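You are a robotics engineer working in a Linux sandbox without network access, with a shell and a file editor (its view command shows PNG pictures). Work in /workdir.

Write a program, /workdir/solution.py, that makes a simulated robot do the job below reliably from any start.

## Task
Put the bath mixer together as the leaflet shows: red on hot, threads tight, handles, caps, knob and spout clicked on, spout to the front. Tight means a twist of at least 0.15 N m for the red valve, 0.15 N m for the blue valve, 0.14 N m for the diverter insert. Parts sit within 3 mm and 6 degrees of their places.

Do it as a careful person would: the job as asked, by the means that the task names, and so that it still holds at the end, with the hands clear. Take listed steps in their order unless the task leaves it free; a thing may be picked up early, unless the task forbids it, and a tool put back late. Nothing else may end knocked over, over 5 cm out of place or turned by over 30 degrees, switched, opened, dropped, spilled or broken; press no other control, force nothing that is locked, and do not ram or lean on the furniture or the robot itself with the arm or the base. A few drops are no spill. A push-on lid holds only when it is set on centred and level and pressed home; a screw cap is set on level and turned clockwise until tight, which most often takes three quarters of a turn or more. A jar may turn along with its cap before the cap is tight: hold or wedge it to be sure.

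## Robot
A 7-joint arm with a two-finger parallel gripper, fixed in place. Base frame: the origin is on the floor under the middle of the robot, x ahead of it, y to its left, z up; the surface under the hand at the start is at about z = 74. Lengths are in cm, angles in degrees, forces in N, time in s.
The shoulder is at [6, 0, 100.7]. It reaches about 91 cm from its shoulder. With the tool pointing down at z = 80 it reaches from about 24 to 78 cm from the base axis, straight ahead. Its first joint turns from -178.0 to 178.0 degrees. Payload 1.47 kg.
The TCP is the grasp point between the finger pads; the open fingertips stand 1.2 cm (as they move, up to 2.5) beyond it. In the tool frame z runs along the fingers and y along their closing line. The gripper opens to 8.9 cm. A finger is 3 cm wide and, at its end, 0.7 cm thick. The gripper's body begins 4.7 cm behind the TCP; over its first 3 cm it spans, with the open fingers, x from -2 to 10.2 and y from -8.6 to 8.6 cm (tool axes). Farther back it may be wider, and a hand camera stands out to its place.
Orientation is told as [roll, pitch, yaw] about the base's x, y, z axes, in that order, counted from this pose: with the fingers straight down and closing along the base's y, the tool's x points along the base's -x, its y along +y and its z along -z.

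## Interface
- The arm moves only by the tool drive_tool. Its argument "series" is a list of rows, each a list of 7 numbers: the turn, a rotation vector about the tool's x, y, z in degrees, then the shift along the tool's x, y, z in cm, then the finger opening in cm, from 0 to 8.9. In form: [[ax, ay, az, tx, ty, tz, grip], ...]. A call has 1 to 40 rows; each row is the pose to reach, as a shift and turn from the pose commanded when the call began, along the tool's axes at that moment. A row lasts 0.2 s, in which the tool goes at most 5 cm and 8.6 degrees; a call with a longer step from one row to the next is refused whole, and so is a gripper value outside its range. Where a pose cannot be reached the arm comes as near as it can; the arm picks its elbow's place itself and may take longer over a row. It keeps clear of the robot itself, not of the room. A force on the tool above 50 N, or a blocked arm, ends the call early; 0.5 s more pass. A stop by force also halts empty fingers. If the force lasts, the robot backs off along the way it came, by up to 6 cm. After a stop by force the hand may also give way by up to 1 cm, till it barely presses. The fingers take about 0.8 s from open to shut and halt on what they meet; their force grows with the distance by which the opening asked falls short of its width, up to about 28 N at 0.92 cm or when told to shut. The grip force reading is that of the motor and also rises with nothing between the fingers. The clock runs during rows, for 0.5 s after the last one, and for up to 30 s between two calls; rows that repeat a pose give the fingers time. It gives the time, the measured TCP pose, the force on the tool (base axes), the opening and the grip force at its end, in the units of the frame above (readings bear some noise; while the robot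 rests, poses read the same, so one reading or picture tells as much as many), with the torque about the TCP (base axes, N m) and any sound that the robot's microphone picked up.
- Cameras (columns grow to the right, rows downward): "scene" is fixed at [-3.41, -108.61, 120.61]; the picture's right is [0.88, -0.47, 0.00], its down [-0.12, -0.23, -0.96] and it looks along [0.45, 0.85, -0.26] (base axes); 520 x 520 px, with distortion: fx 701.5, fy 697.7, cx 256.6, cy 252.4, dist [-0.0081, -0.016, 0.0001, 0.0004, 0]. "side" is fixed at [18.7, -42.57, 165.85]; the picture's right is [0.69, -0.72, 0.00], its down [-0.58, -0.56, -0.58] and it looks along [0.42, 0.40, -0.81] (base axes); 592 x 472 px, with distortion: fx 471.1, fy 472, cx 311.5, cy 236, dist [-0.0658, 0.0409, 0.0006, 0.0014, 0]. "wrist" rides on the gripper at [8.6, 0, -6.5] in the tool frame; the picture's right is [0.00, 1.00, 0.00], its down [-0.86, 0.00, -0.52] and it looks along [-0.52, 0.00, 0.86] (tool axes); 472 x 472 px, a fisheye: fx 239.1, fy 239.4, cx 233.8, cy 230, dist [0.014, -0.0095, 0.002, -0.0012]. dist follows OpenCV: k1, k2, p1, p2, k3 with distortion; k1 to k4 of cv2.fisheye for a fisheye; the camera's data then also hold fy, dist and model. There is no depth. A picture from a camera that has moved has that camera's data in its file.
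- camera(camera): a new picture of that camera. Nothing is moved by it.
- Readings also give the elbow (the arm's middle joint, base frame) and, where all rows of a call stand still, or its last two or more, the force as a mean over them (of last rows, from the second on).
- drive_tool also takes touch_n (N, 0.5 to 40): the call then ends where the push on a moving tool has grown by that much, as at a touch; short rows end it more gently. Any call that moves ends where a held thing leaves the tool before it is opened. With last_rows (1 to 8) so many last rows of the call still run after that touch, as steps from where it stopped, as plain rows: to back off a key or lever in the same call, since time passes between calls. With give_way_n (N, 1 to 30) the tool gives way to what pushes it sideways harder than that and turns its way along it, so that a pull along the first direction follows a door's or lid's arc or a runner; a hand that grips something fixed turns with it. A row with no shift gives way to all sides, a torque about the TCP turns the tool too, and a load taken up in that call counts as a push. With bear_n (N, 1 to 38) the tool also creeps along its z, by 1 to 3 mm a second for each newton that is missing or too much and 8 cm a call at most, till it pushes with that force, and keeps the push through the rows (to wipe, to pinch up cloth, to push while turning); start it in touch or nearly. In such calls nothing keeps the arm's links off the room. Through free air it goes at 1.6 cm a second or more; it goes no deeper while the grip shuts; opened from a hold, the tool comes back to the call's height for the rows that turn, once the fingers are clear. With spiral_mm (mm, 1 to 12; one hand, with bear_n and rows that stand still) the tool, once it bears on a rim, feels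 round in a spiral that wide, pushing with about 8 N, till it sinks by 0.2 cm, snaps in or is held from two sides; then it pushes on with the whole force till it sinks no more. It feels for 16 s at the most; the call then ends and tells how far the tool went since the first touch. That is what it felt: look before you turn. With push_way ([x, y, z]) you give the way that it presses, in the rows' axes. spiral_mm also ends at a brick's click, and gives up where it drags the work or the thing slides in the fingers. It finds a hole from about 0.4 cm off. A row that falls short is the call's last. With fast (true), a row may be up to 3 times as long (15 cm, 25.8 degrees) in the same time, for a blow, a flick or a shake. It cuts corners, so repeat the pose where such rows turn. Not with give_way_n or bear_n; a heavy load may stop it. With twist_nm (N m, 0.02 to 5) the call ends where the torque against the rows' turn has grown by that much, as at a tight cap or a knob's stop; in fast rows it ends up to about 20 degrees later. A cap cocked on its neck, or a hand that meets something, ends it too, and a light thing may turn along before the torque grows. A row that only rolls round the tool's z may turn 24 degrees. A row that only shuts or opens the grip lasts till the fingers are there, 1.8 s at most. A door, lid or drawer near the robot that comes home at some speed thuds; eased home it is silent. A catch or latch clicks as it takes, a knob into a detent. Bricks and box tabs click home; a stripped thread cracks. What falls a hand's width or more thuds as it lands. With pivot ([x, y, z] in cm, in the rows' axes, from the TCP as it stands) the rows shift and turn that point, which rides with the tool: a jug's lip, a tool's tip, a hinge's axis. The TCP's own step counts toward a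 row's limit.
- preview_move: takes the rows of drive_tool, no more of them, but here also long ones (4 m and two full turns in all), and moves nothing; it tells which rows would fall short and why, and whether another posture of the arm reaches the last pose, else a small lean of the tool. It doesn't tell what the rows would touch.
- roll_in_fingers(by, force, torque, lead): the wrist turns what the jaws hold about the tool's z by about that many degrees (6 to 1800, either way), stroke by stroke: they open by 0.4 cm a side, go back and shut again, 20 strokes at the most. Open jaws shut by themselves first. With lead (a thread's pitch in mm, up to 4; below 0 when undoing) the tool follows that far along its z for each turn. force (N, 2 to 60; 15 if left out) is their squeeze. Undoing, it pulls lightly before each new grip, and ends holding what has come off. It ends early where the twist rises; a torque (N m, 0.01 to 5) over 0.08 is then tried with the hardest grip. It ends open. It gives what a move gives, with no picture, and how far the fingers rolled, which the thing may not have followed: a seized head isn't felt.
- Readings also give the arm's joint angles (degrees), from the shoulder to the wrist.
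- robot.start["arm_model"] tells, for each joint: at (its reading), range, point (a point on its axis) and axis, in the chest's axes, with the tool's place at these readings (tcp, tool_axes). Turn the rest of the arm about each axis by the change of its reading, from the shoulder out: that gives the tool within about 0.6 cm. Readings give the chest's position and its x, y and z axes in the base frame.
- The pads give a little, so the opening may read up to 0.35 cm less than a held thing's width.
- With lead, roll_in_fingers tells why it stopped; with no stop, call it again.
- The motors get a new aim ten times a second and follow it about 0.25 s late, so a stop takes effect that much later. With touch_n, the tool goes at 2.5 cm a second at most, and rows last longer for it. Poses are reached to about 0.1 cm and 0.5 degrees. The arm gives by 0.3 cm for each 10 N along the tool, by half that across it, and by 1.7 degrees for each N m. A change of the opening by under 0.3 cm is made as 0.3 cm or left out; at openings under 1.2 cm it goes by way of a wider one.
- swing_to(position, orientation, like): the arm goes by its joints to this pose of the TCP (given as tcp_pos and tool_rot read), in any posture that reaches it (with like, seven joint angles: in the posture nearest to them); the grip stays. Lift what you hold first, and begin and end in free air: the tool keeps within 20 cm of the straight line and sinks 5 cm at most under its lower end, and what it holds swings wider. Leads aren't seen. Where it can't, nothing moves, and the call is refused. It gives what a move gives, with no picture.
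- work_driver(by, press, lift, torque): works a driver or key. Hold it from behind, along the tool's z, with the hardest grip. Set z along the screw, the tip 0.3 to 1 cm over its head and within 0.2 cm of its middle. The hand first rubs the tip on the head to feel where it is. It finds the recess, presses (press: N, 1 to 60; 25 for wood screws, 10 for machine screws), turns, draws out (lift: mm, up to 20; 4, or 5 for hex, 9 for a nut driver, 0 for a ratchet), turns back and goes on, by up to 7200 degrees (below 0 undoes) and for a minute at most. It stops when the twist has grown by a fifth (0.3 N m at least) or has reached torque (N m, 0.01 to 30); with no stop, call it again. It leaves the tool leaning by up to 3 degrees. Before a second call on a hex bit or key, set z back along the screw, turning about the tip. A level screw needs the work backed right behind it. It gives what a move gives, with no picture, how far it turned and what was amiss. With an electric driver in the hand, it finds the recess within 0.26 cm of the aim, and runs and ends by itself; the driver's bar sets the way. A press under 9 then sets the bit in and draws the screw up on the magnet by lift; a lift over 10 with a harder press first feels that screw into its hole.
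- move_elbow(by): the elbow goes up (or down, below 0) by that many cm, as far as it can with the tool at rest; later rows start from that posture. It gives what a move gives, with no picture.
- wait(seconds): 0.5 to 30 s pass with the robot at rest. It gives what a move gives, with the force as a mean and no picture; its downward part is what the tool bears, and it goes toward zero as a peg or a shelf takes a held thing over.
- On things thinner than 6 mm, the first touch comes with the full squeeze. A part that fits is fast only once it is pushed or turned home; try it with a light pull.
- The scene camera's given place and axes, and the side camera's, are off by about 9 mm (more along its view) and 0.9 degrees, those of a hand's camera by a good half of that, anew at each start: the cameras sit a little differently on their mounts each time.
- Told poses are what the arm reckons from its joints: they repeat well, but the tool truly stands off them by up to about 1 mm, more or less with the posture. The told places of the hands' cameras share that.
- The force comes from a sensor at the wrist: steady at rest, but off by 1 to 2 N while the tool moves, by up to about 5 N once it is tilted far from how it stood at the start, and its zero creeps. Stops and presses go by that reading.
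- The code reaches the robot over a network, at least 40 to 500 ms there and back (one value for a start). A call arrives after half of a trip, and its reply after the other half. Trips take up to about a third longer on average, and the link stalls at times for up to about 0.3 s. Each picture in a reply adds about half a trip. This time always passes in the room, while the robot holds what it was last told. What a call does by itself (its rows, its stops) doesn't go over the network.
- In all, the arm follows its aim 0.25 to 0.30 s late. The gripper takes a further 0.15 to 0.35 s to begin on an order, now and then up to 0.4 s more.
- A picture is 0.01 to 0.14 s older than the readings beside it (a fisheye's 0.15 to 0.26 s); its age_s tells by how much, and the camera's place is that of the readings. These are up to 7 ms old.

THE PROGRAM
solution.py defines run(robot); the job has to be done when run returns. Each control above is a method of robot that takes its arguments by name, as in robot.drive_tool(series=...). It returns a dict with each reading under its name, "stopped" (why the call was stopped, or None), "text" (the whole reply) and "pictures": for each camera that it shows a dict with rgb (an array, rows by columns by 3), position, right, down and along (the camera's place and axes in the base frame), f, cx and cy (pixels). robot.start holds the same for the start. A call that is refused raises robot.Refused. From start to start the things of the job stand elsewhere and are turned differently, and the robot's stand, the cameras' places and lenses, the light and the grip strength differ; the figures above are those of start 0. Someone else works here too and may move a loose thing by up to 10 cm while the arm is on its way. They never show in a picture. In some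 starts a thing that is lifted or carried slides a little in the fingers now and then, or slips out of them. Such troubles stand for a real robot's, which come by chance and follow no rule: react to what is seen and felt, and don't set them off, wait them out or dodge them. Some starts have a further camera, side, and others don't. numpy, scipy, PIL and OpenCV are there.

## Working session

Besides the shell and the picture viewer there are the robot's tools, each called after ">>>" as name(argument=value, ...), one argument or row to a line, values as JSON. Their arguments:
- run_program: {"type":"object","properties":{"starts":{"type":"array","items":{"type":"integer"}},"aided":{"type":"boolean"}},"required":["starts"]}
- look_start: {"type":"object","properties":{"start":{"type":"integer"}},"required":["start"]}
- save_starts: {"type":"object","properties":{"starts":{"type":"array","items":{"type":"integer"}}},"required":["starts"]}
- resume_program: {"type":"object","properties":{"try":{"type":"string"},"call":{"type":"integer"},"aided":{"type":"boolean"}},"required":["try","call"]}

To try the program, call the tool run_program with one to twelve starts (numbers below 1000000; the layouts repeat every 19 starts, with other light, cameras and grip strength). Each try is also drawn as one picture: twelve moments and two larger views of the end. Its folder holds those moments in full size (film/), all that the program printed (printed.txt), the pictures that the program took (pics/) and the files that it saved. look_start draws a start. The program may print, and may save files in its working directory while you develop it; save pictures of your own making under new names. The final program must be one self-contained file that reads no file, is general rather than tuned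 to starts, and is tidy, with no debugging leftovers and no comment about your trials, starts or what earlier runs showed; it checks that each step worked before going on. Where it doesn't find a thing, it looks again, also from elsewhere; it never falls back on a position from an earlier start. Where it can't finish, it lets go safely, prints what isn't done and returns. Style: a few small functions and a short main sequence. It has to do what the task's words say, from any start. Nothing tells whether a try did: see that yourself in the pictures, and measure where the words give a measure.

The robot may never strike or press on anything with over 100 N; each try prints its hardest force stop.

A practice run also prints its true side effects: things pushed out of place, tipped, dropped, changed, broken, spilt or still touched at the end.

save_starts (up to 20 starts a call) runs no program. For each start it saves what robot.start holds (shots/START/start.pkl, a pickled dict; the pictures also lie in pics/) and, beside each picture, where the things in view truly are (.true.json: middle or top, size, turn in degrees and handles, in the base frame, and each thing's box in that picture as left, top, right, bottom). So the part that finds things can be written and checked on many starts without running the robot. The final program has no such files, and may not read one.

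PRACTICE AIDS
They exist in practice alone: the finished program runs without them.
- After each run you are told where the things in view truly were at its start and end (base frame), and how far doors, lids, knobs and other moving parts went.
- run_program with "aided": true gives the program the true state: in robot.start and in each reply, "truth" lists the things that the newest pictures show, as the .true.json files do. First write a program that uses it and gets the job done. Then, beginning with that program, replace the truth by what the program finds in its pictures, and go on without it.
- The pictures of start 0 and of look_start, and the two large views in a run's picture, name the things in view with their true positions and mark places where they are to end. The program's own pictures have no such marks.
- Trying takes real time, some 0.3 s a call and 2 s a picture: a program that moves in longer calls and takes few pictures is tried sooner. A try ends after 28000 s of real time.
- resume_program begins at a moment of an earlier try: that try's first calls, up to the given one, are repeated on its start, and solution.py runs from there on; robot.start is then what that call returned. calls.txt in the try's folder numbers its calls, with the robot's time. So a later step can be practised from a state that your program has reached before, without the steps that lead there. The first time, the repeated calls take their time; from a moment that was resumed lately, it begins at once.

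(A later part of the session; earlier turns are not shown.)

```bash
cd /workdir; python3 - <<'E'
import glob,re,ast,numpy as np
n=0; rows=[]
for f in sorted(glob.glob('runs/03[3478]*/trace.txt')+glob.glob('runs/04*/trace.txt')):
    T=[]
    for l in open(f):
        m=re.match(r'(\d+) ([\d.]+) (\[.*?\]) (\[.*?\]) (\[.*?\]) ([\d.]+) (\[.*?\]) ?(.*)',l)
        if m: T.append((int(m[1]),*[np.array(ast.literal_eval(m[i])) for i in (3,4,5,7)],m[8]))
    for a,b in zip(T,T[1:]):
        d=np.linalg.norm(a[1]-b[1])
        if 1<d<6.5 and abs((a[2]-b[2]+180)%360-180).max()<3 and b[1][2]<a[1][2]-1:
            n+=1; dj=abs(a[4]-b[4])
            if dj.max()>22: rows.append((dj.max(),f[5:17],b[0],b[1],a[4][[2,3,4,5]],b[4][[2,3,4,5]],b[5][:60]))
print(n,len(rows))
for r in sorted(rows,key=lambda r:-r[0])[:40]: print(round(r[0]),*r[1:])
E
```

```text
2766 18
77 042_start215 979 [41.26 17.36 76.9 ] [ -8.3 161.1  30.5  -2.8] [ -5.9 146.3 107.2  -2.6] stopped in row 9: the force on the tool changed by as much a
75 043_start239 647 [40.36 22.28 76.9 ] [ 13.6 158.8 -24.6  -2.4] [-15.9 144.2 -99.2  -6.9] stopped in row 9: the force on the tool passed its limit at 
72 033_start63/ 155 [37.96 22.7  77.41] [ 13.3 161.8 -24.8   0. ] [ 17.9 149.3 -96.7   0.3] stopped in row 10: the force on the tool changed by as much 
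62 033_start63/ 132 [37.95 22.67 77.32] [ 14.1 161.5 -34.3  -1.2] [ 10.5 149.1 -96.8  -0.7] 
31 042_start224 696 [39.27 36.13 76.91] [ 11.8 137.1  82.7   0.3] [  4.5 129.7 113.4   2.1] stopped in row 11: the force on the tool changed by as much 
30 038_start104 465 [48.46 30.44 76.9 ] [ -0.9 133.   74.8   1.1] [  4.8 124.8 104.   -0.9] stopped in row 11: the force on the tool changed by as much 
29 042_start229 352 [52.74 18.61 77.11] [ -5.4 134.1 -84.3  -1.8] [ 1.000e-01  1.273e+02 -1.128e+02  0.000e+00] 
28 042_start215 948 [40.97 17.   80.43] [ 11.3 159.3 -65.9   9.5] [ 15.  154.1 -93.9  10.3] 
28 042_start224 695 [39.24 36.11 80.99] [  3.3 143.   54.8   4.1] [ 11.8 137.1  82.7   0.3] 
28 042_start215 746 [39.19 21.6  80.93] [ -5.8 158.   63.   12.7] [ -8.1 153.4  90.8  10.8] 
27 042_start215 1234 [41.24 36.11 80.55] [  3.8 139.6  55.2   5.2] [  9.3 134.4  82.4   1.4] 
27 042_start224 847 [38.46 25.61 80.44] [  7.5 154.5 -68.8   9.4] [  8.8 149.4 -95.9   9.2] 
26 042_start221 979 [46.41 31.42 76.96] [  0.9 133.1  82.7  -1.4] [ -1.  126.1 108.7  -0.2] stopped in row 10: the force on the tool changed by as much 
25 042_start224 880 [40.47 26.25 80.44] [ -8.5 150.8  67.4   9.8] [ -7.9 146.2  92.4   9.3] 
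24 042_start224 914 [41.   28.78 80.4 ] [ -2.6 147.3  66.9   8.7] [ -0.8 142.6  91.4   7.4] 
24 043_start232 323 [40.66 34.67 77.02] [ -1.5 137.2 -83.5   3.9] [  -0.6  131.3 -106.6    4.4] stopped in row 11: the force on the tool changed by as much 
23 042_start224 948 [42.01 30.76 80.46] [ -4.9 143.7  64.    8.8] [ -1.4 139.4  87.2   6.9] 
23 042_start215 1235 [41.23 36.16 76.94] [  9.3 134.4  82.4   1.4] [  9.5 128.3 104.1   0.9] stopped in row 10: the force on the tool changed by as much 
```

```bash
cd /workdir; ls; ls src dev; wc -l src/*.py; cat src/final.sh src/build.sh
```

```text
dev
lg.sh
pics
runs
shots
show.py
solution.py
solution_18of19.py.bak
src
src_bak_1236
src_bak_1819
src_bak_pretidy
start0
dev:
W
arm.py
base.py
cal0.py
capt.py
cov.py
drop.py
e1.py
e10.py
e11.py
e12.py
e2.py
e3.py
e4.py
e5.py
e6.py
e7.py
e8.py
e9.py
edge.py
errs.py
ex.py
flip.py
flips.py
fmt.sh
g76.py
groups.py
k2.py
k215.py
k3.py
kin.py
lay.py
look1.py
look2.py
look3.py
m2.py
meas.py
mkW.py
mkres.py
mock.py
odd.py
oddlist.py
ov.py
pv.py
reg.py
reg2.py
s3.py
sheet.py
shift.py
slides.py
t1.py
t10.py
t11.py
t12.py
t13.py
t14.py
t15.py
t2.py
t3.py
t4.py
t5.py
t6.py
t7.py
t8.py
t9.py
top.py
truth.py
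unused.py
view.py
wr.py
x1.py

src:
build.sh
debug.py
final.sh
p0_base.py
p1_shapes.py
p2_see.py
p3_find.py
p4_arm.py
p5_plan.py
p6_job.py
   57 src/debug.py
   72 src/p0_base.py
  239 src/p1_shapes.py
  206 src/p2_see.py
  236 src/p3_find.py
  144 src/p4_arm.py
  219 src/p5_plan.py
  417 src/p6_job.py
 1590 total
#!/bin/bash
# final build: no debugging
cd /workdir/src
cat p[0-6]*.py | grep -v "^ *if DEBUG" > ../solution.py
python3 -m pyflakes ../solution.py; awk 'length>130{print FILENAME": "FNR": "length}' ../solution.py; grep -n DEBUG ../solution.py; wc -l ../solution.py
#!/bin/bash
# dev build: ./build.sh [extra.py ...]
cd /workdir/src
cat p[0-6]*.py debug.py "$@" | sed "s/View(self.robot.camera(camera='wrist')/View(DEBUG.camera(self.robot)/; s/^    if DEBUG: print(len(a)/    if DEBUG: DEBUG.say('calib', len(a)/" > ../solution.py
python3 -m pyflakes ../solution.py 2>/dev/null | head
```

```bash
cd /workdir; cat src/p5_plan.py
```

```text
# ---------------------------------------------------------------- planning grips and ways

CORNERS = np.array(list(itertools.product((0, 1), repeat=3)))
RELEASE = 1.0
PAD = np.array([(x, 0, -depth) for x in np.arange(-1.3, 1.35, .1) for depth in np.arange(.2, 2.5, .1)])


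def clearance(tool, boxes, cloud, floor=TABLE):
    """The least distance, up to 3 cm, from boxes on the tool to the cloud and (but for the fingers) to the table."""
    local = (cloud - tool[:3, 3]) @ tool[:3, :3]
    local = local[((local > boxes.min((0, 1)) - 3) & (local < boxes.max((0, 1)) + 3)).all(1)]
    outside = np.maximum(np.maximum(boxes[:, :1] - local, local - boxes[:, 1:]), 0)
    lowest = placed(tool, boxes[4:, CORNERS, [0, 1, 2]])[..., 2].min() - floor
    return min(np.sqrt((outside ** 2).sum(-1).min(initial=9)), lowest - 0.5)


def wrist_is_clear(wrist, cloud):
    return min(np.linalg.norm(cloud - wrist, axis=1).min(initial=99), wrist[2] - TABLE) > 8.3


def backed(tool, distance):
    """The tool drawn off what its open fingers are around: upward, but along the pads."""
    return shifted(tool, distance * unit(Z - tool[2, 1] * tool[:3, 1] - abs(tool[2, 1]) * tool[:3, 2]))


def awkwardness(arm, tool, opening, cloud):
    """How poor a pose of the hand is for want of room, there and on the way in; infinite if it is impossible."""
    gap = 1
    for rise in (0, 2, 5):
        gap = min(gap, clearance(backed(tool, rise), hand_boxes(opening), cloud))
        if gap < 0.15:
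            return np.inf
    joints, above = arm.posture(tool, 8), arm.posture(backed(tool, 5), 7)
    if joints is None or above is None or abs(joints - above).max() > 60:
        return np.inf
    if not wrist_is_clear(arm.forward(joints)[1][4], cloud):
        return np.inf
    return 5 * (1 - gap) ** 2 + (joints[6] / 200) ** 2 + max(0, 45 - joints[3]) / 5


def tilt_of(pose):
    return np.degrees(np.arccos(np.clip(pose[..., 2, 2], -1, 1)))


def strain(tool):
    """The cost of a tool that does not point straight down."""
    slant, roll = 180 - tilt_of(tool), abs(tool[..., 2, 1])
    return slant / 30 + (slant / 40) ** 2 + np.maximum(slant - 76, 0) / 8 + 3 * roll + 5 * roll ** 2


def sag(shape, hold, pose):
    """The cost of a hold in which a thing's weight would turn it between the pads."""
    lever = pose[..., 2, :3] @ np.cross(shape.balance - hold.pose[:3, 3], hold.pose[:3, 1])
    return (lever * shape.areas.sum() / 200) ** 4


def pad_places(shape, hold, lean, low):
    """How the pads can lie on a hold without meeting anything wider: costs, tool poses and the fingertips' corners."""
    axes, tip = hold.pose @ pointing(0, lean), finger_reach(hold.width)
    half, body = abs(hold.span @ pointing(0, lean)[:3, :3]), placed(np.linalg.inv(axes), shape.cloud[::3])
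    wide = body[abs(abs(body[:, 1]) - hold.width / 2 - 1.2) < 1.03] + PAD[:, None]
    margin = np.minimum(-PAD[:, 2] - half[2], 1.5 - abs(PAD[:, 0]) - half[0])
    corners = np.array([(x, y * (hold.width / 2 + 1.2), 0) for x in (-1.5, 1.5) for y in (-1, 1)])
    corners = placed(axes, corners - PAD[:, None])
    fits = (margin > 0.05) & (corners[..., 2].min(1) > low) & ~((abs(wide[..., 0]) < 1.88) & (wide[..., 2] < .2)).any(1)
    tools = np.tile(axes, (len(PAD), 1, 1))
    tools[:, :3, 3] = placed(axes, -PAD - tip * Z)
    costs = 2 * (1 - np.minimum(margin, 1)) ** 2 + 0.1 * abs(PAD[:, 0]) + 0.1 * abs(PAD[:, 2] + 1.1)
    return costs[fits], tools[fits], corners[fits], np.round(PAD[fits, 0] / 1.2)


def grips(thing, pose, holds, low, doubt=0):
    """Ways to take a thing: (cost, hold, the thing's pose, the tool's pose in the thing's frame)."""
    floor, found = placed(pose, thing.shape.cloud)[:, 2].min(), []
    if thing.repeat == 0 and abs(pose[2, 2]) < 0.999:
        pose = pose @ spun(bearing(-pose[2, :2]))
    copies = np.array([pose @ spun(angle) for angle in range(0, 360, thing.repeat or 15)])
    for hold, lean in itertools.product(holds, np.arange(-180, 180, 7.5)):
        strains = strain(copies @ hold.pose @ pointing(0, lean))
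        if strains.min() < 8:
            costs, tools, corners, zones = pad_places(thing.shape, hold, lean, low)
            for copy, extra in zip(copies[strains < 8], strains[strains < 8]):
                free = placed(copy, corners)[..., 2].min(1, initial=999) > floor + 0.2
                for zone in set(zones[free]):
                    best = np.argmin(np.where(free & (zones == zone), costs, np.inf))
                    found.append((costs[best] + extra + doubt, hold, copy, tools[best]))
    return found


@dataclass
class Plan:
    cost: float = np.inf
    hold: Hold = None
    opening: float = 0          # on the way down
    grip: np.ndarray = None     # the tool's pose in the thing's frame
    pose: np.ndarray = None     # of the thing, before
    goal: np.ndarray = None     # of the thing, afterwards


def plan(arm, shape, ways, goals, cloud, goal_cloud):
    """The best of the ways to take a thing and set it down at one of the goals, which are (cost, pose)."""
    best, rated, (extras, goals) = Plan(), {}, map(np.array, zip(*goals))
    for cost, hold, pose, grip in sorted(ways, key=lambda way: way[0]):
        width = hold.width
        totals = cost + extras + strain(goals @ grip) + sag(shape, hold, goals) + sag(shape, hold, pose)
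        if totals.min() > min(best.cost - 0.2, 34) or clearance(grip, hand_boxes(width)[4:], shape.cloud, -99) < 0.2:
            continue
        extra, opening = min((extra + awkwardness(arm, pose @ grip, width + play, cloud), width + play)
                             for play, extra in ((1.6, 0), (0.9, 0.4)))
        for index in np.argsort(totals):
            if totals[index] + extra < best.cost:
                key = tuple(np.round(goals[index] @ grip * 10).ravel())
                if key not in rated:
                    rated[key] = awkwardness(arm, goals[index] @ grip, width + RELEASE, goal_cloud)
                if totals[index] + extra + rated[key] < best.cost:
                    best = Plan(totals[index] + extra + rated[key], hold, opening, grip, pose, goals[index])
    return best


def room(cloud, spots):
    """How far the spots are from the cloud, above all from its tall parts, and from the table's front edge."""
    low, high = (cKDTree(cloud[cloud[:, 2] > TABLE + height, :2]).query(spots[:, :2])[0] for height in (0, 4))
    return np.minimum(low, 9) + np.minimum(high, 22) / 3 + np.minimum(spots[:, 0], 40)


def roomy_spot(cloud, near):
    """A place on the table that is easy to reach, well away from the cloud and not needlessly far."""
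    spots = FLOOR[(abs(np.hypot(FLOOR[..., 0], FLOOR[..., 1]) - 52) < 6) & (abs(FLOOR[..., 1]) < 38)]
    return spots[np.argmax(room(cloud, spots) - np.linalg.norm(spots - near, axis=1) / 30)]


def slides(body, cloud):
    """(cost, shift) for the ways in which a body can slide freely; the more room it has then, the lower the cost."""
    tree, shifts = cKDTree(cloud[cloud[:, 2] > body[:, 2].min() + .3]), []
    for steps in (np.outer(range(10), heading(angle)) for angle in range(0, 360, 15)):
        gaps = tree.query(body + steps[:, None])[0].min(1)
        shifts += list(steps[np.cumprod(gaps > min(gaps[0], .5) - .25) > 0][3::2])
    ends = body.mean(0) + np.reshape(shifts, (-1, 3))
    return zip(np.maximum(abs(np.hypot(ends[:, 0], ends[:, 1]) - 55) - 18, 0) - room(cloud, ends), shifts)


def behind(hand, body, ahead, aside):
    """The pose of the shut hand just behind a body and just off its ground, ready to push it ahead."""
    tips, middle = placed(hand, hand_boxes(0)[:2, CORNERS, [0, 1, 2]]), body.mean(0) * (X + Y)
    back, height = (tips @ ahead).max() - ((body - middle) @ ahead).min(), body[:, 2].min() - tips[..., 2].min()
    return shifted(hand, middle - (back + .5) * ahead + aside * np.cross(Z, ahead) + (height + .35) * Z)


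def push_plan(arm, body, cloud):
    """The tool's pose and the shift that push a body out of a tight spot, or None."""
    hands = np.array([pointing(yaw, lean) @ spun(roll, X) @ frame(-finger_reach(0) * Z)
                      for yaw in range(0, 360, 15) for lean in range(-45, 46, 15) for roll in (-15, 0, 15)])
    around = np.vstack([cloud, body])
    near = around[np.linalg.norm(around - body.mean(0), axis=1) < 9][::2]
    ways = [(cost + extra + 2 * max(0, hand[:3, 2] @ unit(shift)) + 2 * abs(aside), shift, hand, aside)
            for cost, shift in slides(body, cloud)
            for extra, hand in zip(strain(hands), hands) for aside in (0, -.7, .7)]
    for _, shift, hand, aside in sorted(ways, key=lambda way: way[0]):
        start = behind(hand, body, unit(shift), aside)
        if clearance(start, hand_boxes(0)[:8], near) > .15 and awkwardness(arm, start, 0, around) < np.inf:
            if all(awkwardness(arm, shifted(start, share * shift), 0, cloud) < np.inf for share in (1, .66, .33)):
                return start, shift
    return None


def ways_to_lie(name, pose, spot):
    """(cost, pose) for laying a part on the spot: the nearer it gets to its usual way of resting, the better."""
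    thing, now, goals = THINGS[name], tilt_of(pose), []
    if name == 'spout':
        turns = [(19, spun(95, Y) @ spun(side)) for side in (90, -90)]
    else:
        usual = thing.tilts[0]
        partly = [(3 + tilt / 15, tilt) for tilt in np.arange(15, 91, 7.5) if tilt < now - 30 and not usual]
        turns = [(cost, spun(tilt, Y) @ spun(spin)) for cost, tilt in [(0, usual), (25, now), *partly]
                 for spin in range(0, 360, 45 if thing.repeat else 180)]
    for cost, rotation in turns:
        lying = resting(thing.shape, np.zeros(3), rotation)
        goals += [(cost + (lying[2, 2] < .9) * abs(wrap(yaw - outward(spot))) / 45, shifted(spun(yaw) @ lying, spot))
                  for yaw in range(0, 360, 15)]
    return goals


def lifts(arm, pose, joints):
    """The pose and ever higher ones over it, drawn in toward the robot if need be, each with its joint angles."""
    found, inward = [(pose, joints)], -heading(outward(pose[:3, 3]))
    for height in (2, 4, 7, 10, 13, 17, 21):
        for shift in (0, 2, 4, 7, 11):
            lifted = shifted(pose, height * Z + min(shift, height - 2) * inward)
            joints = arm.solve(lifted, found[-1][1])
            if joints is not None and abs(joints - found[-1][1]).max() < 45 and abs(joints[6]) < 172:
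                found.append((lifted, joints))
                break
    return found


def travel(arm, goal, cloud, load=()):
    """Takes the hand and the boxes of its load to the goal, by the lowest way that clears the cloud and small parts."""
    boxes, joints = np.array([*hand_boxes(arm.opening), *load]), arm.posture(goal)
    if joints is None:
        raise NoWay('a place is out of reach')

    def clear(angles):
        tool, points, _ = arm.forward(angles)
        lowest = placed(tool, boxes[:, CORNERS, [0, 1, 2]])[..., 2].min()
        return lowest > TABLE + 3.2 and clearance(tool, boxes, cloud) > 1.8 and wrist_is_clear(points[4], cloud)

    ends = [[lift for lift in lifts(arm, *end) if clear(lift[1])] for end in ((arm.pose, arm.joints), (goal, joints))]
    ways = sorted(itertools.product(*ends), key=lambda way: way[0][0][2, 3] ** 9 + way[1][0][2, 3] ** 9)
    for (start, first), (end, last) in ways:
        if all(map(clear, np.linspace(first, last, int(3 + abs(last - first).max() / 4)))):
            if apart(start, arm.pose) > 0.5:
                arm.go(start)
            arm.swing(end, last)
            if apart(end, goal) > 0.5:
                arm.go(goal)
            return
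    raise NoWay('there is no clear way')
```

```bash
cd /workdir; cat src/p0_base.py src/p1_shapes.py
```

```text
"""Puts the bath mixer together, guided by the wrist camera, the force sensor and the microphone.

Every thing on the table has a shape, which is fitted to wrist pictures to find its pose. Grips and ways are planned
around these shapes. The parts go on in the leaflet's order, and each is checked by twist, height and click before the
next. After a setback the part is looked for anew. Units: cm, degrees, N; a pose is a 4 x 4 matrix.
"""
import itertools
import re
import warnings
from contextlib import contextmanager, suppress
from dataclasses import dataclass
from functools import cache

import cv2
import numpy as np
from scipy.ndimage import gaussian_filter, maximum_filter
from scipy.optimize import least_squares
from scipy.spatial import cKDTree
from scipy.spatial.transform import Rotation

warnings.filterwarnings('ignore', 'Gimbal lock')        # a level tool has many equivalent angles, and any will do

TABLE = 74.0
X, Y, Z = np.eye(3)


# ---------------------------------------------------------------- geometry

def unit(vectors):
    return vectors / (np.linalg.norm(vectors, axis=-1, keepdims=True) + 1e-12)


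def turn(vector):
    return Rotation.from_rotvec(vector, degrees=True).as_matrix()


def turn_vector(rotation):
    return Rotation.from_matrix(rotation).as_rotvec(degrees=True)


def heading(angle):
    return np.array([np.cos(np.radians(angle)), np.sin(np.radians(angle)), 0.0])


def bearing(vector):
    return float(np.degrees(np.arctan2(vector[1], vector[0])))


def wrap(angle, period=360):
    return (angle + period / 2) % period - period / 2


def frame(position=(0, 0, 0), rotation=np.eye(3)):
    pose = np.eye(4)
    pose[:3, :3], pose[:3, 3] = rotation, position
    return pose


def spun(angle, axis=Z):
    return frame(rotation=turn(angle * axis))


def shifted(pose, shift):
    return frame(shift) @ pose


def placed(pose, points):
    return points @ pose[:3, :3].T + pose[:3, 3]


def apart(pose, other):
    return float(np.linalg.norm(pose[:3, 3] - other[:3, 3]))


# ---------------------------------------------------------------- shapes

RED, BLUE, BRASS, WOOD, PAPER, CHROME, DARK = range(7)
SCATTER = np.outer(np.arange(1, 40001), [0.7548776662, 0.5698402910]) % 1


def draw_lots(weights, count):
    """Indices spread evenly in proportion to the weights, and how far into its share each one fell."""
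    ends = np.cumsum(weights)
    marks = (np.arange(count) + 0.5) / count * ends[-1]
    index = np.searchsorted(ends, marks)
    return index, (ends[index] - marks) / weights[index]


class Shape:
    """A surface of four-sided facets, made of skins: (rings of points, a colour for each band between two rings)."""

    def __init__(self, *skins):
        facets, colours, edges, sides = [], [], [], []
        for rings, bands in skins:
            beside = np.roll(rings, -1, 1)
            index = sum(map(len, facets)) + np.arange(len(bands) * rings.shape[1]).reshape(len(bands), -1)
            facets.append(np.stack([rings[:-1], beside[:-1], beside[1:], rings[1:]], 2).reshape(-1, 4, 3))
            colours.append(np.repeat(bands, rings.shape[1]))
            edges += [np.stack([rings[:-1], rings[1:]], 2), np.stack([rings[1:-1], beside[1:-1]], 2)]
            sides += [np.stack([index, np.roll(index, 1, 1)], 2), np.stack([index[:-1], index[1:]], 2)]
        self.facets, self.colours = np.concatenate(facets), np.concatenate(colours)
        self.edges = np.concatenate([e.reshape(-1, 2, 3) for e in edges])
        self.sides = np.concatenate([s.reshape(-1, 2) for s in sides])
        spans = np.cross(self.facets[:, 2] - self.facets[:, 0], self.facets[:, 3] - self.facets[:, 1]) / 2
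        self.areas, self.normals = np.linalg.norm(spans, axis=1), unit(spans)
        left, right = self.sides.T
        bend = (self.normals[left] * self.normals[right]).sum(1)
        self.sharp = (bend < 0.8) | (self.colours[left] != self.colours[right])
        spots = self.spots(draw_lots(self.areas, min(int(self.areas.sum() * 8), 8000))[0])
        self.cloud = np.vstack([spots, self.edges[:, 0]])
        self.middle, self.balance = (self.cloud.min(0) + self.cloud.max(0)) / 2, spots.mean(0)

    def spots(self, index):
        a, b = SCATTER[:len(index)].T
        return np.einsum('kn,nkd->nd', [(1 - a) * (1 - b), a * (1 - b), a * b, (1 - a) * b], self.facets[index])

    def hides(self, points, eye, front):
        """Which points lie behind the facets that front the eye."""
        corners, normals, rays = self.facets[front] - eye, self.normals[front], points - eye
        walls = np.cross(corners, np.roll(corners, -1, 1)).transpose(1, 2, 0)
        return ((rays @ walls <= 1e-9).all(0) & (rays @ normals.T < (corners[:, 0] * normals).sum(1) - 0.08)).any(1)


def lathe(profile, pose=np.eye(4), sides=20):
    """A skin turned from (radius, height, colour of the band that follows), listed from the bottom up."""
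    circle = np.array([heading(a) for a in np.arange(sides) * 360 / sides])
    return placed(pose, np.array([r * circle + z * Z for r, z, _ in profile])), [c for _, _, c in profile[:-1]]


def rod(radius, low, high, colour, pose=np.eye(4), sides=20):
    return lathe([(0, low, colour), (radius, low, colour), (radius, high, colour), (0, high, colour)], pose, sides)


def block(low, high, colour, pose=np.eye(4)):
    rings, bands = rod(2 ** 0.5, -1, 1, colour, spun(45), 4)
    return placed(pose, low + (rings + 1) / 2 * np.subtract(high, low)), bands


def valve(colour):
    return Shape(lathe([(0, 0, colour), (.8, 0, colour), (.8, .35, BRASS), (.83, 1.75, BRASS)]),
                 rod(1.385, 1.75, 3.1, BRASS, spun(30), 6),
                 lathe([(.85, 3.1, colour), (.85, 4, BRASS), (.4, 4.3, BRASS), (.4, 5.8, BRASS), (0, 5.8, BRASS)]))


def handle(colour):
    ball = [(.7 * np.sin(a), 2.3 - .7 * np.cos(a), colour) for a in np.linspace(0, np.pi, 8)]
    arms = [frame(1.75 * Z) @ spun(a) @ spun(90, Y) for a in (45, 135, 225, 315)]
    hub = [(.45, .5, DARK), (.45, 0, CHROME), (1.35, 0, colour), (1.35, .7, CHROME), (1.35, 2.6, CHROME),
           (.74, 2.6, DARK), (.74, 2, DARK)]
    return Shape(lathe(hub), *[lathe(ball, arm, 12) for arm in arms],
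                 *[lathe([(.35, 1.35, CHROME), (.35, 1.7, CHROME)], arm, 12) for arm in arms])


def cap(colour):
    return Shape(lathe([(0, 0, CHROME), (.65, 0, CHROME), (.65, .6, CHROME), (1.15, .6, CHROME), (1.15, 1, colour),
                        (1.15, 1.35, colour), (.9, 1.55, colour), (0, 1.6, colour)]))


def insert():
    return Shape(lathe([(0, 0, BRASS), (.65, 0, BRASS), (.65, 1.3, BRASS), (1.25, 1.3, BRASS), (1.25, 2.7, BRASS),
                        (.3, 2.7, CHROME), (.3, 4.1, CHROME), (0, 4.1, CHROME)]))


def shroud():
    return Shape(lathe([(.87, 1.6, CHROME), (1.45, 1.3, CHROME), (1.45, 0, CHROME), (2.05, 0, CHROME),
                        (2.05, 1.2, CHROME), (1.87, 1.6, CHROME), (1.33, 2.2, CHROME), (.87, 2.2, DARK),
                        (.87, 1.6, DARK)]))


def ring():
    return Shape(lathe([(1.41, .9, CHROME), (1.41, 0, CHROME), (1.95, 0, CHROME), (1.95, 1, CHROME), (1.41, 1, CHROME),
                        (1.41, .9, CHROME)]))


def knob():
    return Shape(lathe([(0, .6, DARK), (.32, .6, DARK), (.32, 0, CHROME), (1, 0, CHROME), (1, .45, DARK),
                        (.92, .7, CHROME), (1.03, 1.5, CHROME), (1.2, 1.8, CHROME), (1.2, 2.1, CHROME),
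                        (1.15, 2.2, CHROME), (0, 2.4, CHROME)]))


def spout():
    """Its foot stands on the origin and its outlet lies toward -x."""
    bends = [frame((x, 0, 9.6 - radius)) @ spun(-angle, Y) @ frame(radius * X)
             for x, radius, start in ((-2.8, 2.8, 0), (-6.65, 1.8, 90)) for angle in range(start, start + 91, 15)]
    foot = [(0, .1, BRASS), (.92, .1, BRASS), (.92, 1.85, CHROME), (1.68, 1.85, CHROME), (1.68, 2.8, CHROME),
            (.95, 3.3, CHROME)]
    outlet = [(.95, 1.55, CHROME), (1.1, 1.55, CHROME), (1.1, 3, DARK), (0, 3, DARK)]
    skins = [lathe(foot)] + [lathe([(.95, 0, CHROME)], bend) for bend in bends] + [lathe(outlet, bends[-1])]
    rings = np.concatenate([skin[0] for skin in skins])
    return Shape((rings, [BRASS] * 2 + [CHROME] * (len(rings) - 4) + [DARK]))


def mixer():
    """The origin lies on the table under the middle boss; the labels face -x."""
    port = [(2.7, 2.2, CHROME), (2.7, 2.6, CHROME), (1.7, 3.4, CHROME), (2.1, 4.2, CHROME), (2.1, 8.75, CHROME),
            (1.28, 8.75, BRASS), (.9, 8.75, DARK), (.9, 8, DARK)]
    boss = [(1.9, 4, CHROME), (1.9, 7.6, CHROME), (1.3, 7.6, CHROME), (1.3, 8.75, CHROME), (1, 8.75, DARK),
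            (1, 8, DARK)]
    post = [(1.5, 4.2, CHROME), (1.5, 8.75, CHROME), (.74, 8.75, DARK), (.74, 8, DARK)]
    return Shape(block((-5, -12, 0), (7, 12, 2.2), WOOD), lathe(port, frame(7.5 * Y)),
                 lathe(port, frame(-7.5 * Y)), lathe(boss), lathe(post, frame(4.6 * X)),
                 lathe([(1.7, -5.6, CHROME), (1.7, 5.6, CHROME)], frame(5.7 * Z) @ spun(90, X)))


def hole(radius, x, top):
    return lathe([(radius + .05, top, WOOD), (radius, top, DARK), (0, top, DARK)], frame(x * X))


@dataclass
class Hold:
    """A place for the fingers: they close along the y axis of its pose."""
    width: float
    pose: np.ndarray
    span: np.ndarray            # half of the stretch that the pads must cover


@dataclass
class Thing:
    shape: Shape
    colour: int                 # what gives it away from afar
    repeat: int = 0             # the turn about its axis after which it looks the same; 0 if it is round
    tilts: tuple = (0,)         # how it can rest, the usual way first
    holds: tuple = ()           # for putting it on
    grabs: tuple = ()           # good enough for moving it about
    low: float = 0              # the fingers stay this far over its bottom when it goes on
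    seat: np.ndarray = None     # where it ends, in the mixer's frame
    entry: float = 0            # how far over the seat it is still free
    start: float = 0            # how far over the seat it comes to rest before it is screwed or pressed home
    joint: str = 'loose'
    rim: float = 0              # the opening at which the fingertips meet its top


def band(width, low, high):
    return Hold(width, frame((low + high) / 2 * Z), (high - low) / 2 * Z)


def pinches(thing):
    """Holds across a whole thing, wherever its two outermost spots lie about opposite each other."""
    holds = []
    for yaw, tilt in itertools.product(range(0, thing.repeat or 1, 15), range(-90, 91, 15)):
        axes = spun(yaw) @ spun(tilt, X)
        points = thing.shape.cloud @ axes[:3, :3]
        one, two = (points[depth > depth.max() - .05].mean(0) for depth in (points[:, 1], -points[:, 1]))
        width, span = (one - two)[1], (one - two) / 2 * [1, 0, 1]
        if np.linalg.norm(span) < width / 4.5 and width < 7:
            holds.append(Hold(width, axes @ frame((one + two) / 2), abs(span) + .2))
    return holds


def side_parts(name, colour, y):
    """The parts of the hot or the cold side."""
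    balls = [Hold(4.7, frame(1.7 * Z), 1.2 * X)]
    arm = [Hold(1.4, spun(a) @ frame((2.3, 0, 1.75)), .2 * X) for a in (45, 225)]
    return {
        f'{name} valve': Thing(valve(colour), BRASS, tilts=(90, 0), holds=[band(2.6, 2.6, 2.85)],
                               grabs=[band(.8, 4.7, 5.5), band(1.65, .4, 1.2)], low=1.2,
                               seat=frame((0, y, 7)), entry=1.75, start=.8, joint='thread'),
        f'{name} handle': Thing(handle(colour), colour, repeat=90, tilts=(0, 57.5, 180), holds=balls, grabs=arm, low=.3,
                                seat=frame((0, y, 11.2)) @ spun(45), entry=1.6, start=.12, joint='click'),
        f'{name} cap': Thing(cap(colour), colour, tilts=(0, 50, 90, 180), holds=[band(2.25, .9, 1.2)], low=.6,
                             seat=frame((0, y, 13.35)), entry=.45, start=.1, joint='click'),
        f'{name} shroud': Thing(shroud(), CHROME, tilts=(0, 90, 130, 180), holds=[band(4.1, .7, 1)], low=.3,
                                seat=frame((0, y, 8.8)), entry=4, rim=2.1),
    }


def tube(pose):
    return [Hold(2, pose @ spun(angle), .7 * Z) for angle in range(0, 360, 15)]


THINGS = {
    'mixer': Thing(mixer(), WOOD, repeat=360, seat=np.eye(4)),
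    'leaflet': Thing(Shape(block((0, -21, 0), (.2, 21, 29.7), PAPER, spun(27, Y))), PAPER, repeat=360),
    'valve holder': Thing(Shape(block((-8.5, -2.8, 0), (8.5, 2.8, 2.4), WOOD),
                                *[hole(.9, x, 2.4) for x in (-5.8, 0, 5.8)]), WOOD, repeat=180),
    'spout holder': Thing(Shape(block((-7.2, -3.4, 0), (7.2, 3.4, 3), WOOD), rod(1.1, 3, 5.8, WOOD, frame(-4.6 * X)),
                                hole(.95, 3.8, 3)), WOOD, repeat=360),
    'spout': Thing(spout(), CHROME, repeat=360, holds=tube(frame((-4.5, 0, 9.6)) @ spun(90, Y)),
                   grabs=tube(frame(5.5 * Z)), low=3.5, seat=frame(7 * Z), entry=1.65, start=.1, joint='click'),
    **side_parts('red', RED, 7.5),
    **side_parts('blue', BLUE, -7.5),
    'insert': Thing(insert(), BRASS, tilts=(90, 65, 124, 0), holds=[band(2.5, 2.2, 2.45)],
                    grabs=[band(.6, 3.2, 3.9), band(1.3, .2, .75)], low=.95,
                    seat=frame((4.6, 0, 7.55)), entry=1.2, start=.4, joint='thread'),
    'ring': Thing(ring(), CHROME, tilts=(0, 90), holds=[band(3.9, .55, .75)], low=.2,
                  seat=frame(7.8 * Z), entry=.95, rim=3),
    'knob': Thing(knob(), CHROME, tilts=(0, 83, 180), holds=[band(2.35, 1.75, 2.05)], low=.5,
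                  seat=frame((4.6, 0, 10.4)), entry=1.25, start=.12, joint='click'),
}
SHAPES = {name: thing.shape for name, thing in THINGS.items()}
STAND = np.array([((-.2, -21.5, 0), (18, 21.5, 30))])   # a box around the leaflet and its stand, in the sheet's axes
OFF_TABLE = np.array([((-99, -99, 0), (22, 99, 199))])  # a box around the robot, up to the table's front edge


def finger_reach(opening):
    """How far the fingertips stand beyond the TCP."""
    return np.sqrt(5.5 ** 2 - (opening - 1.8) ** 2 / 4) - 3.0


@cache
def hand_boxes(opening):
    """The gripper, its camera and the wrist as (low corner, high corner) in tool axes."""
    tip, side = finger_reach(opening), opening / 2
    finger = [((-1.5, side, tip - 1.3), (1.5, side + .7, tip)), ((-1.5, side, tip - 5), (1.5, side + 1.4, tip - 1.3)),
              ((-1.5, side - 1, tip - 6.5), (1.5, side + 2.8, tip - 4.5)),
              ((-1.5, 0, tip - 10), (1.5, side + 4.9, tip - 6.2))]
    fingers = [np.sort(np.multiply(box, (1, mirror, 1)), 0) for box in finger for mirror in (1, -1)]
    body = [((-2.4, -5.1, -7), (2.4, 5.1, -4.7)), ((-3.8, -5.1, -14.5), (3.8, 5.1, -7)),
            ((-5.9, -3, -12.5), (0, 3, -8)), ((3.8, -2, -14), (11.2, 2, -5)),
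            ((-4, -4, -21), (4, 4, -14.5)), ((-7, -7, -34), (7, 7, -21))]
    return np.array(fingers + body)
```

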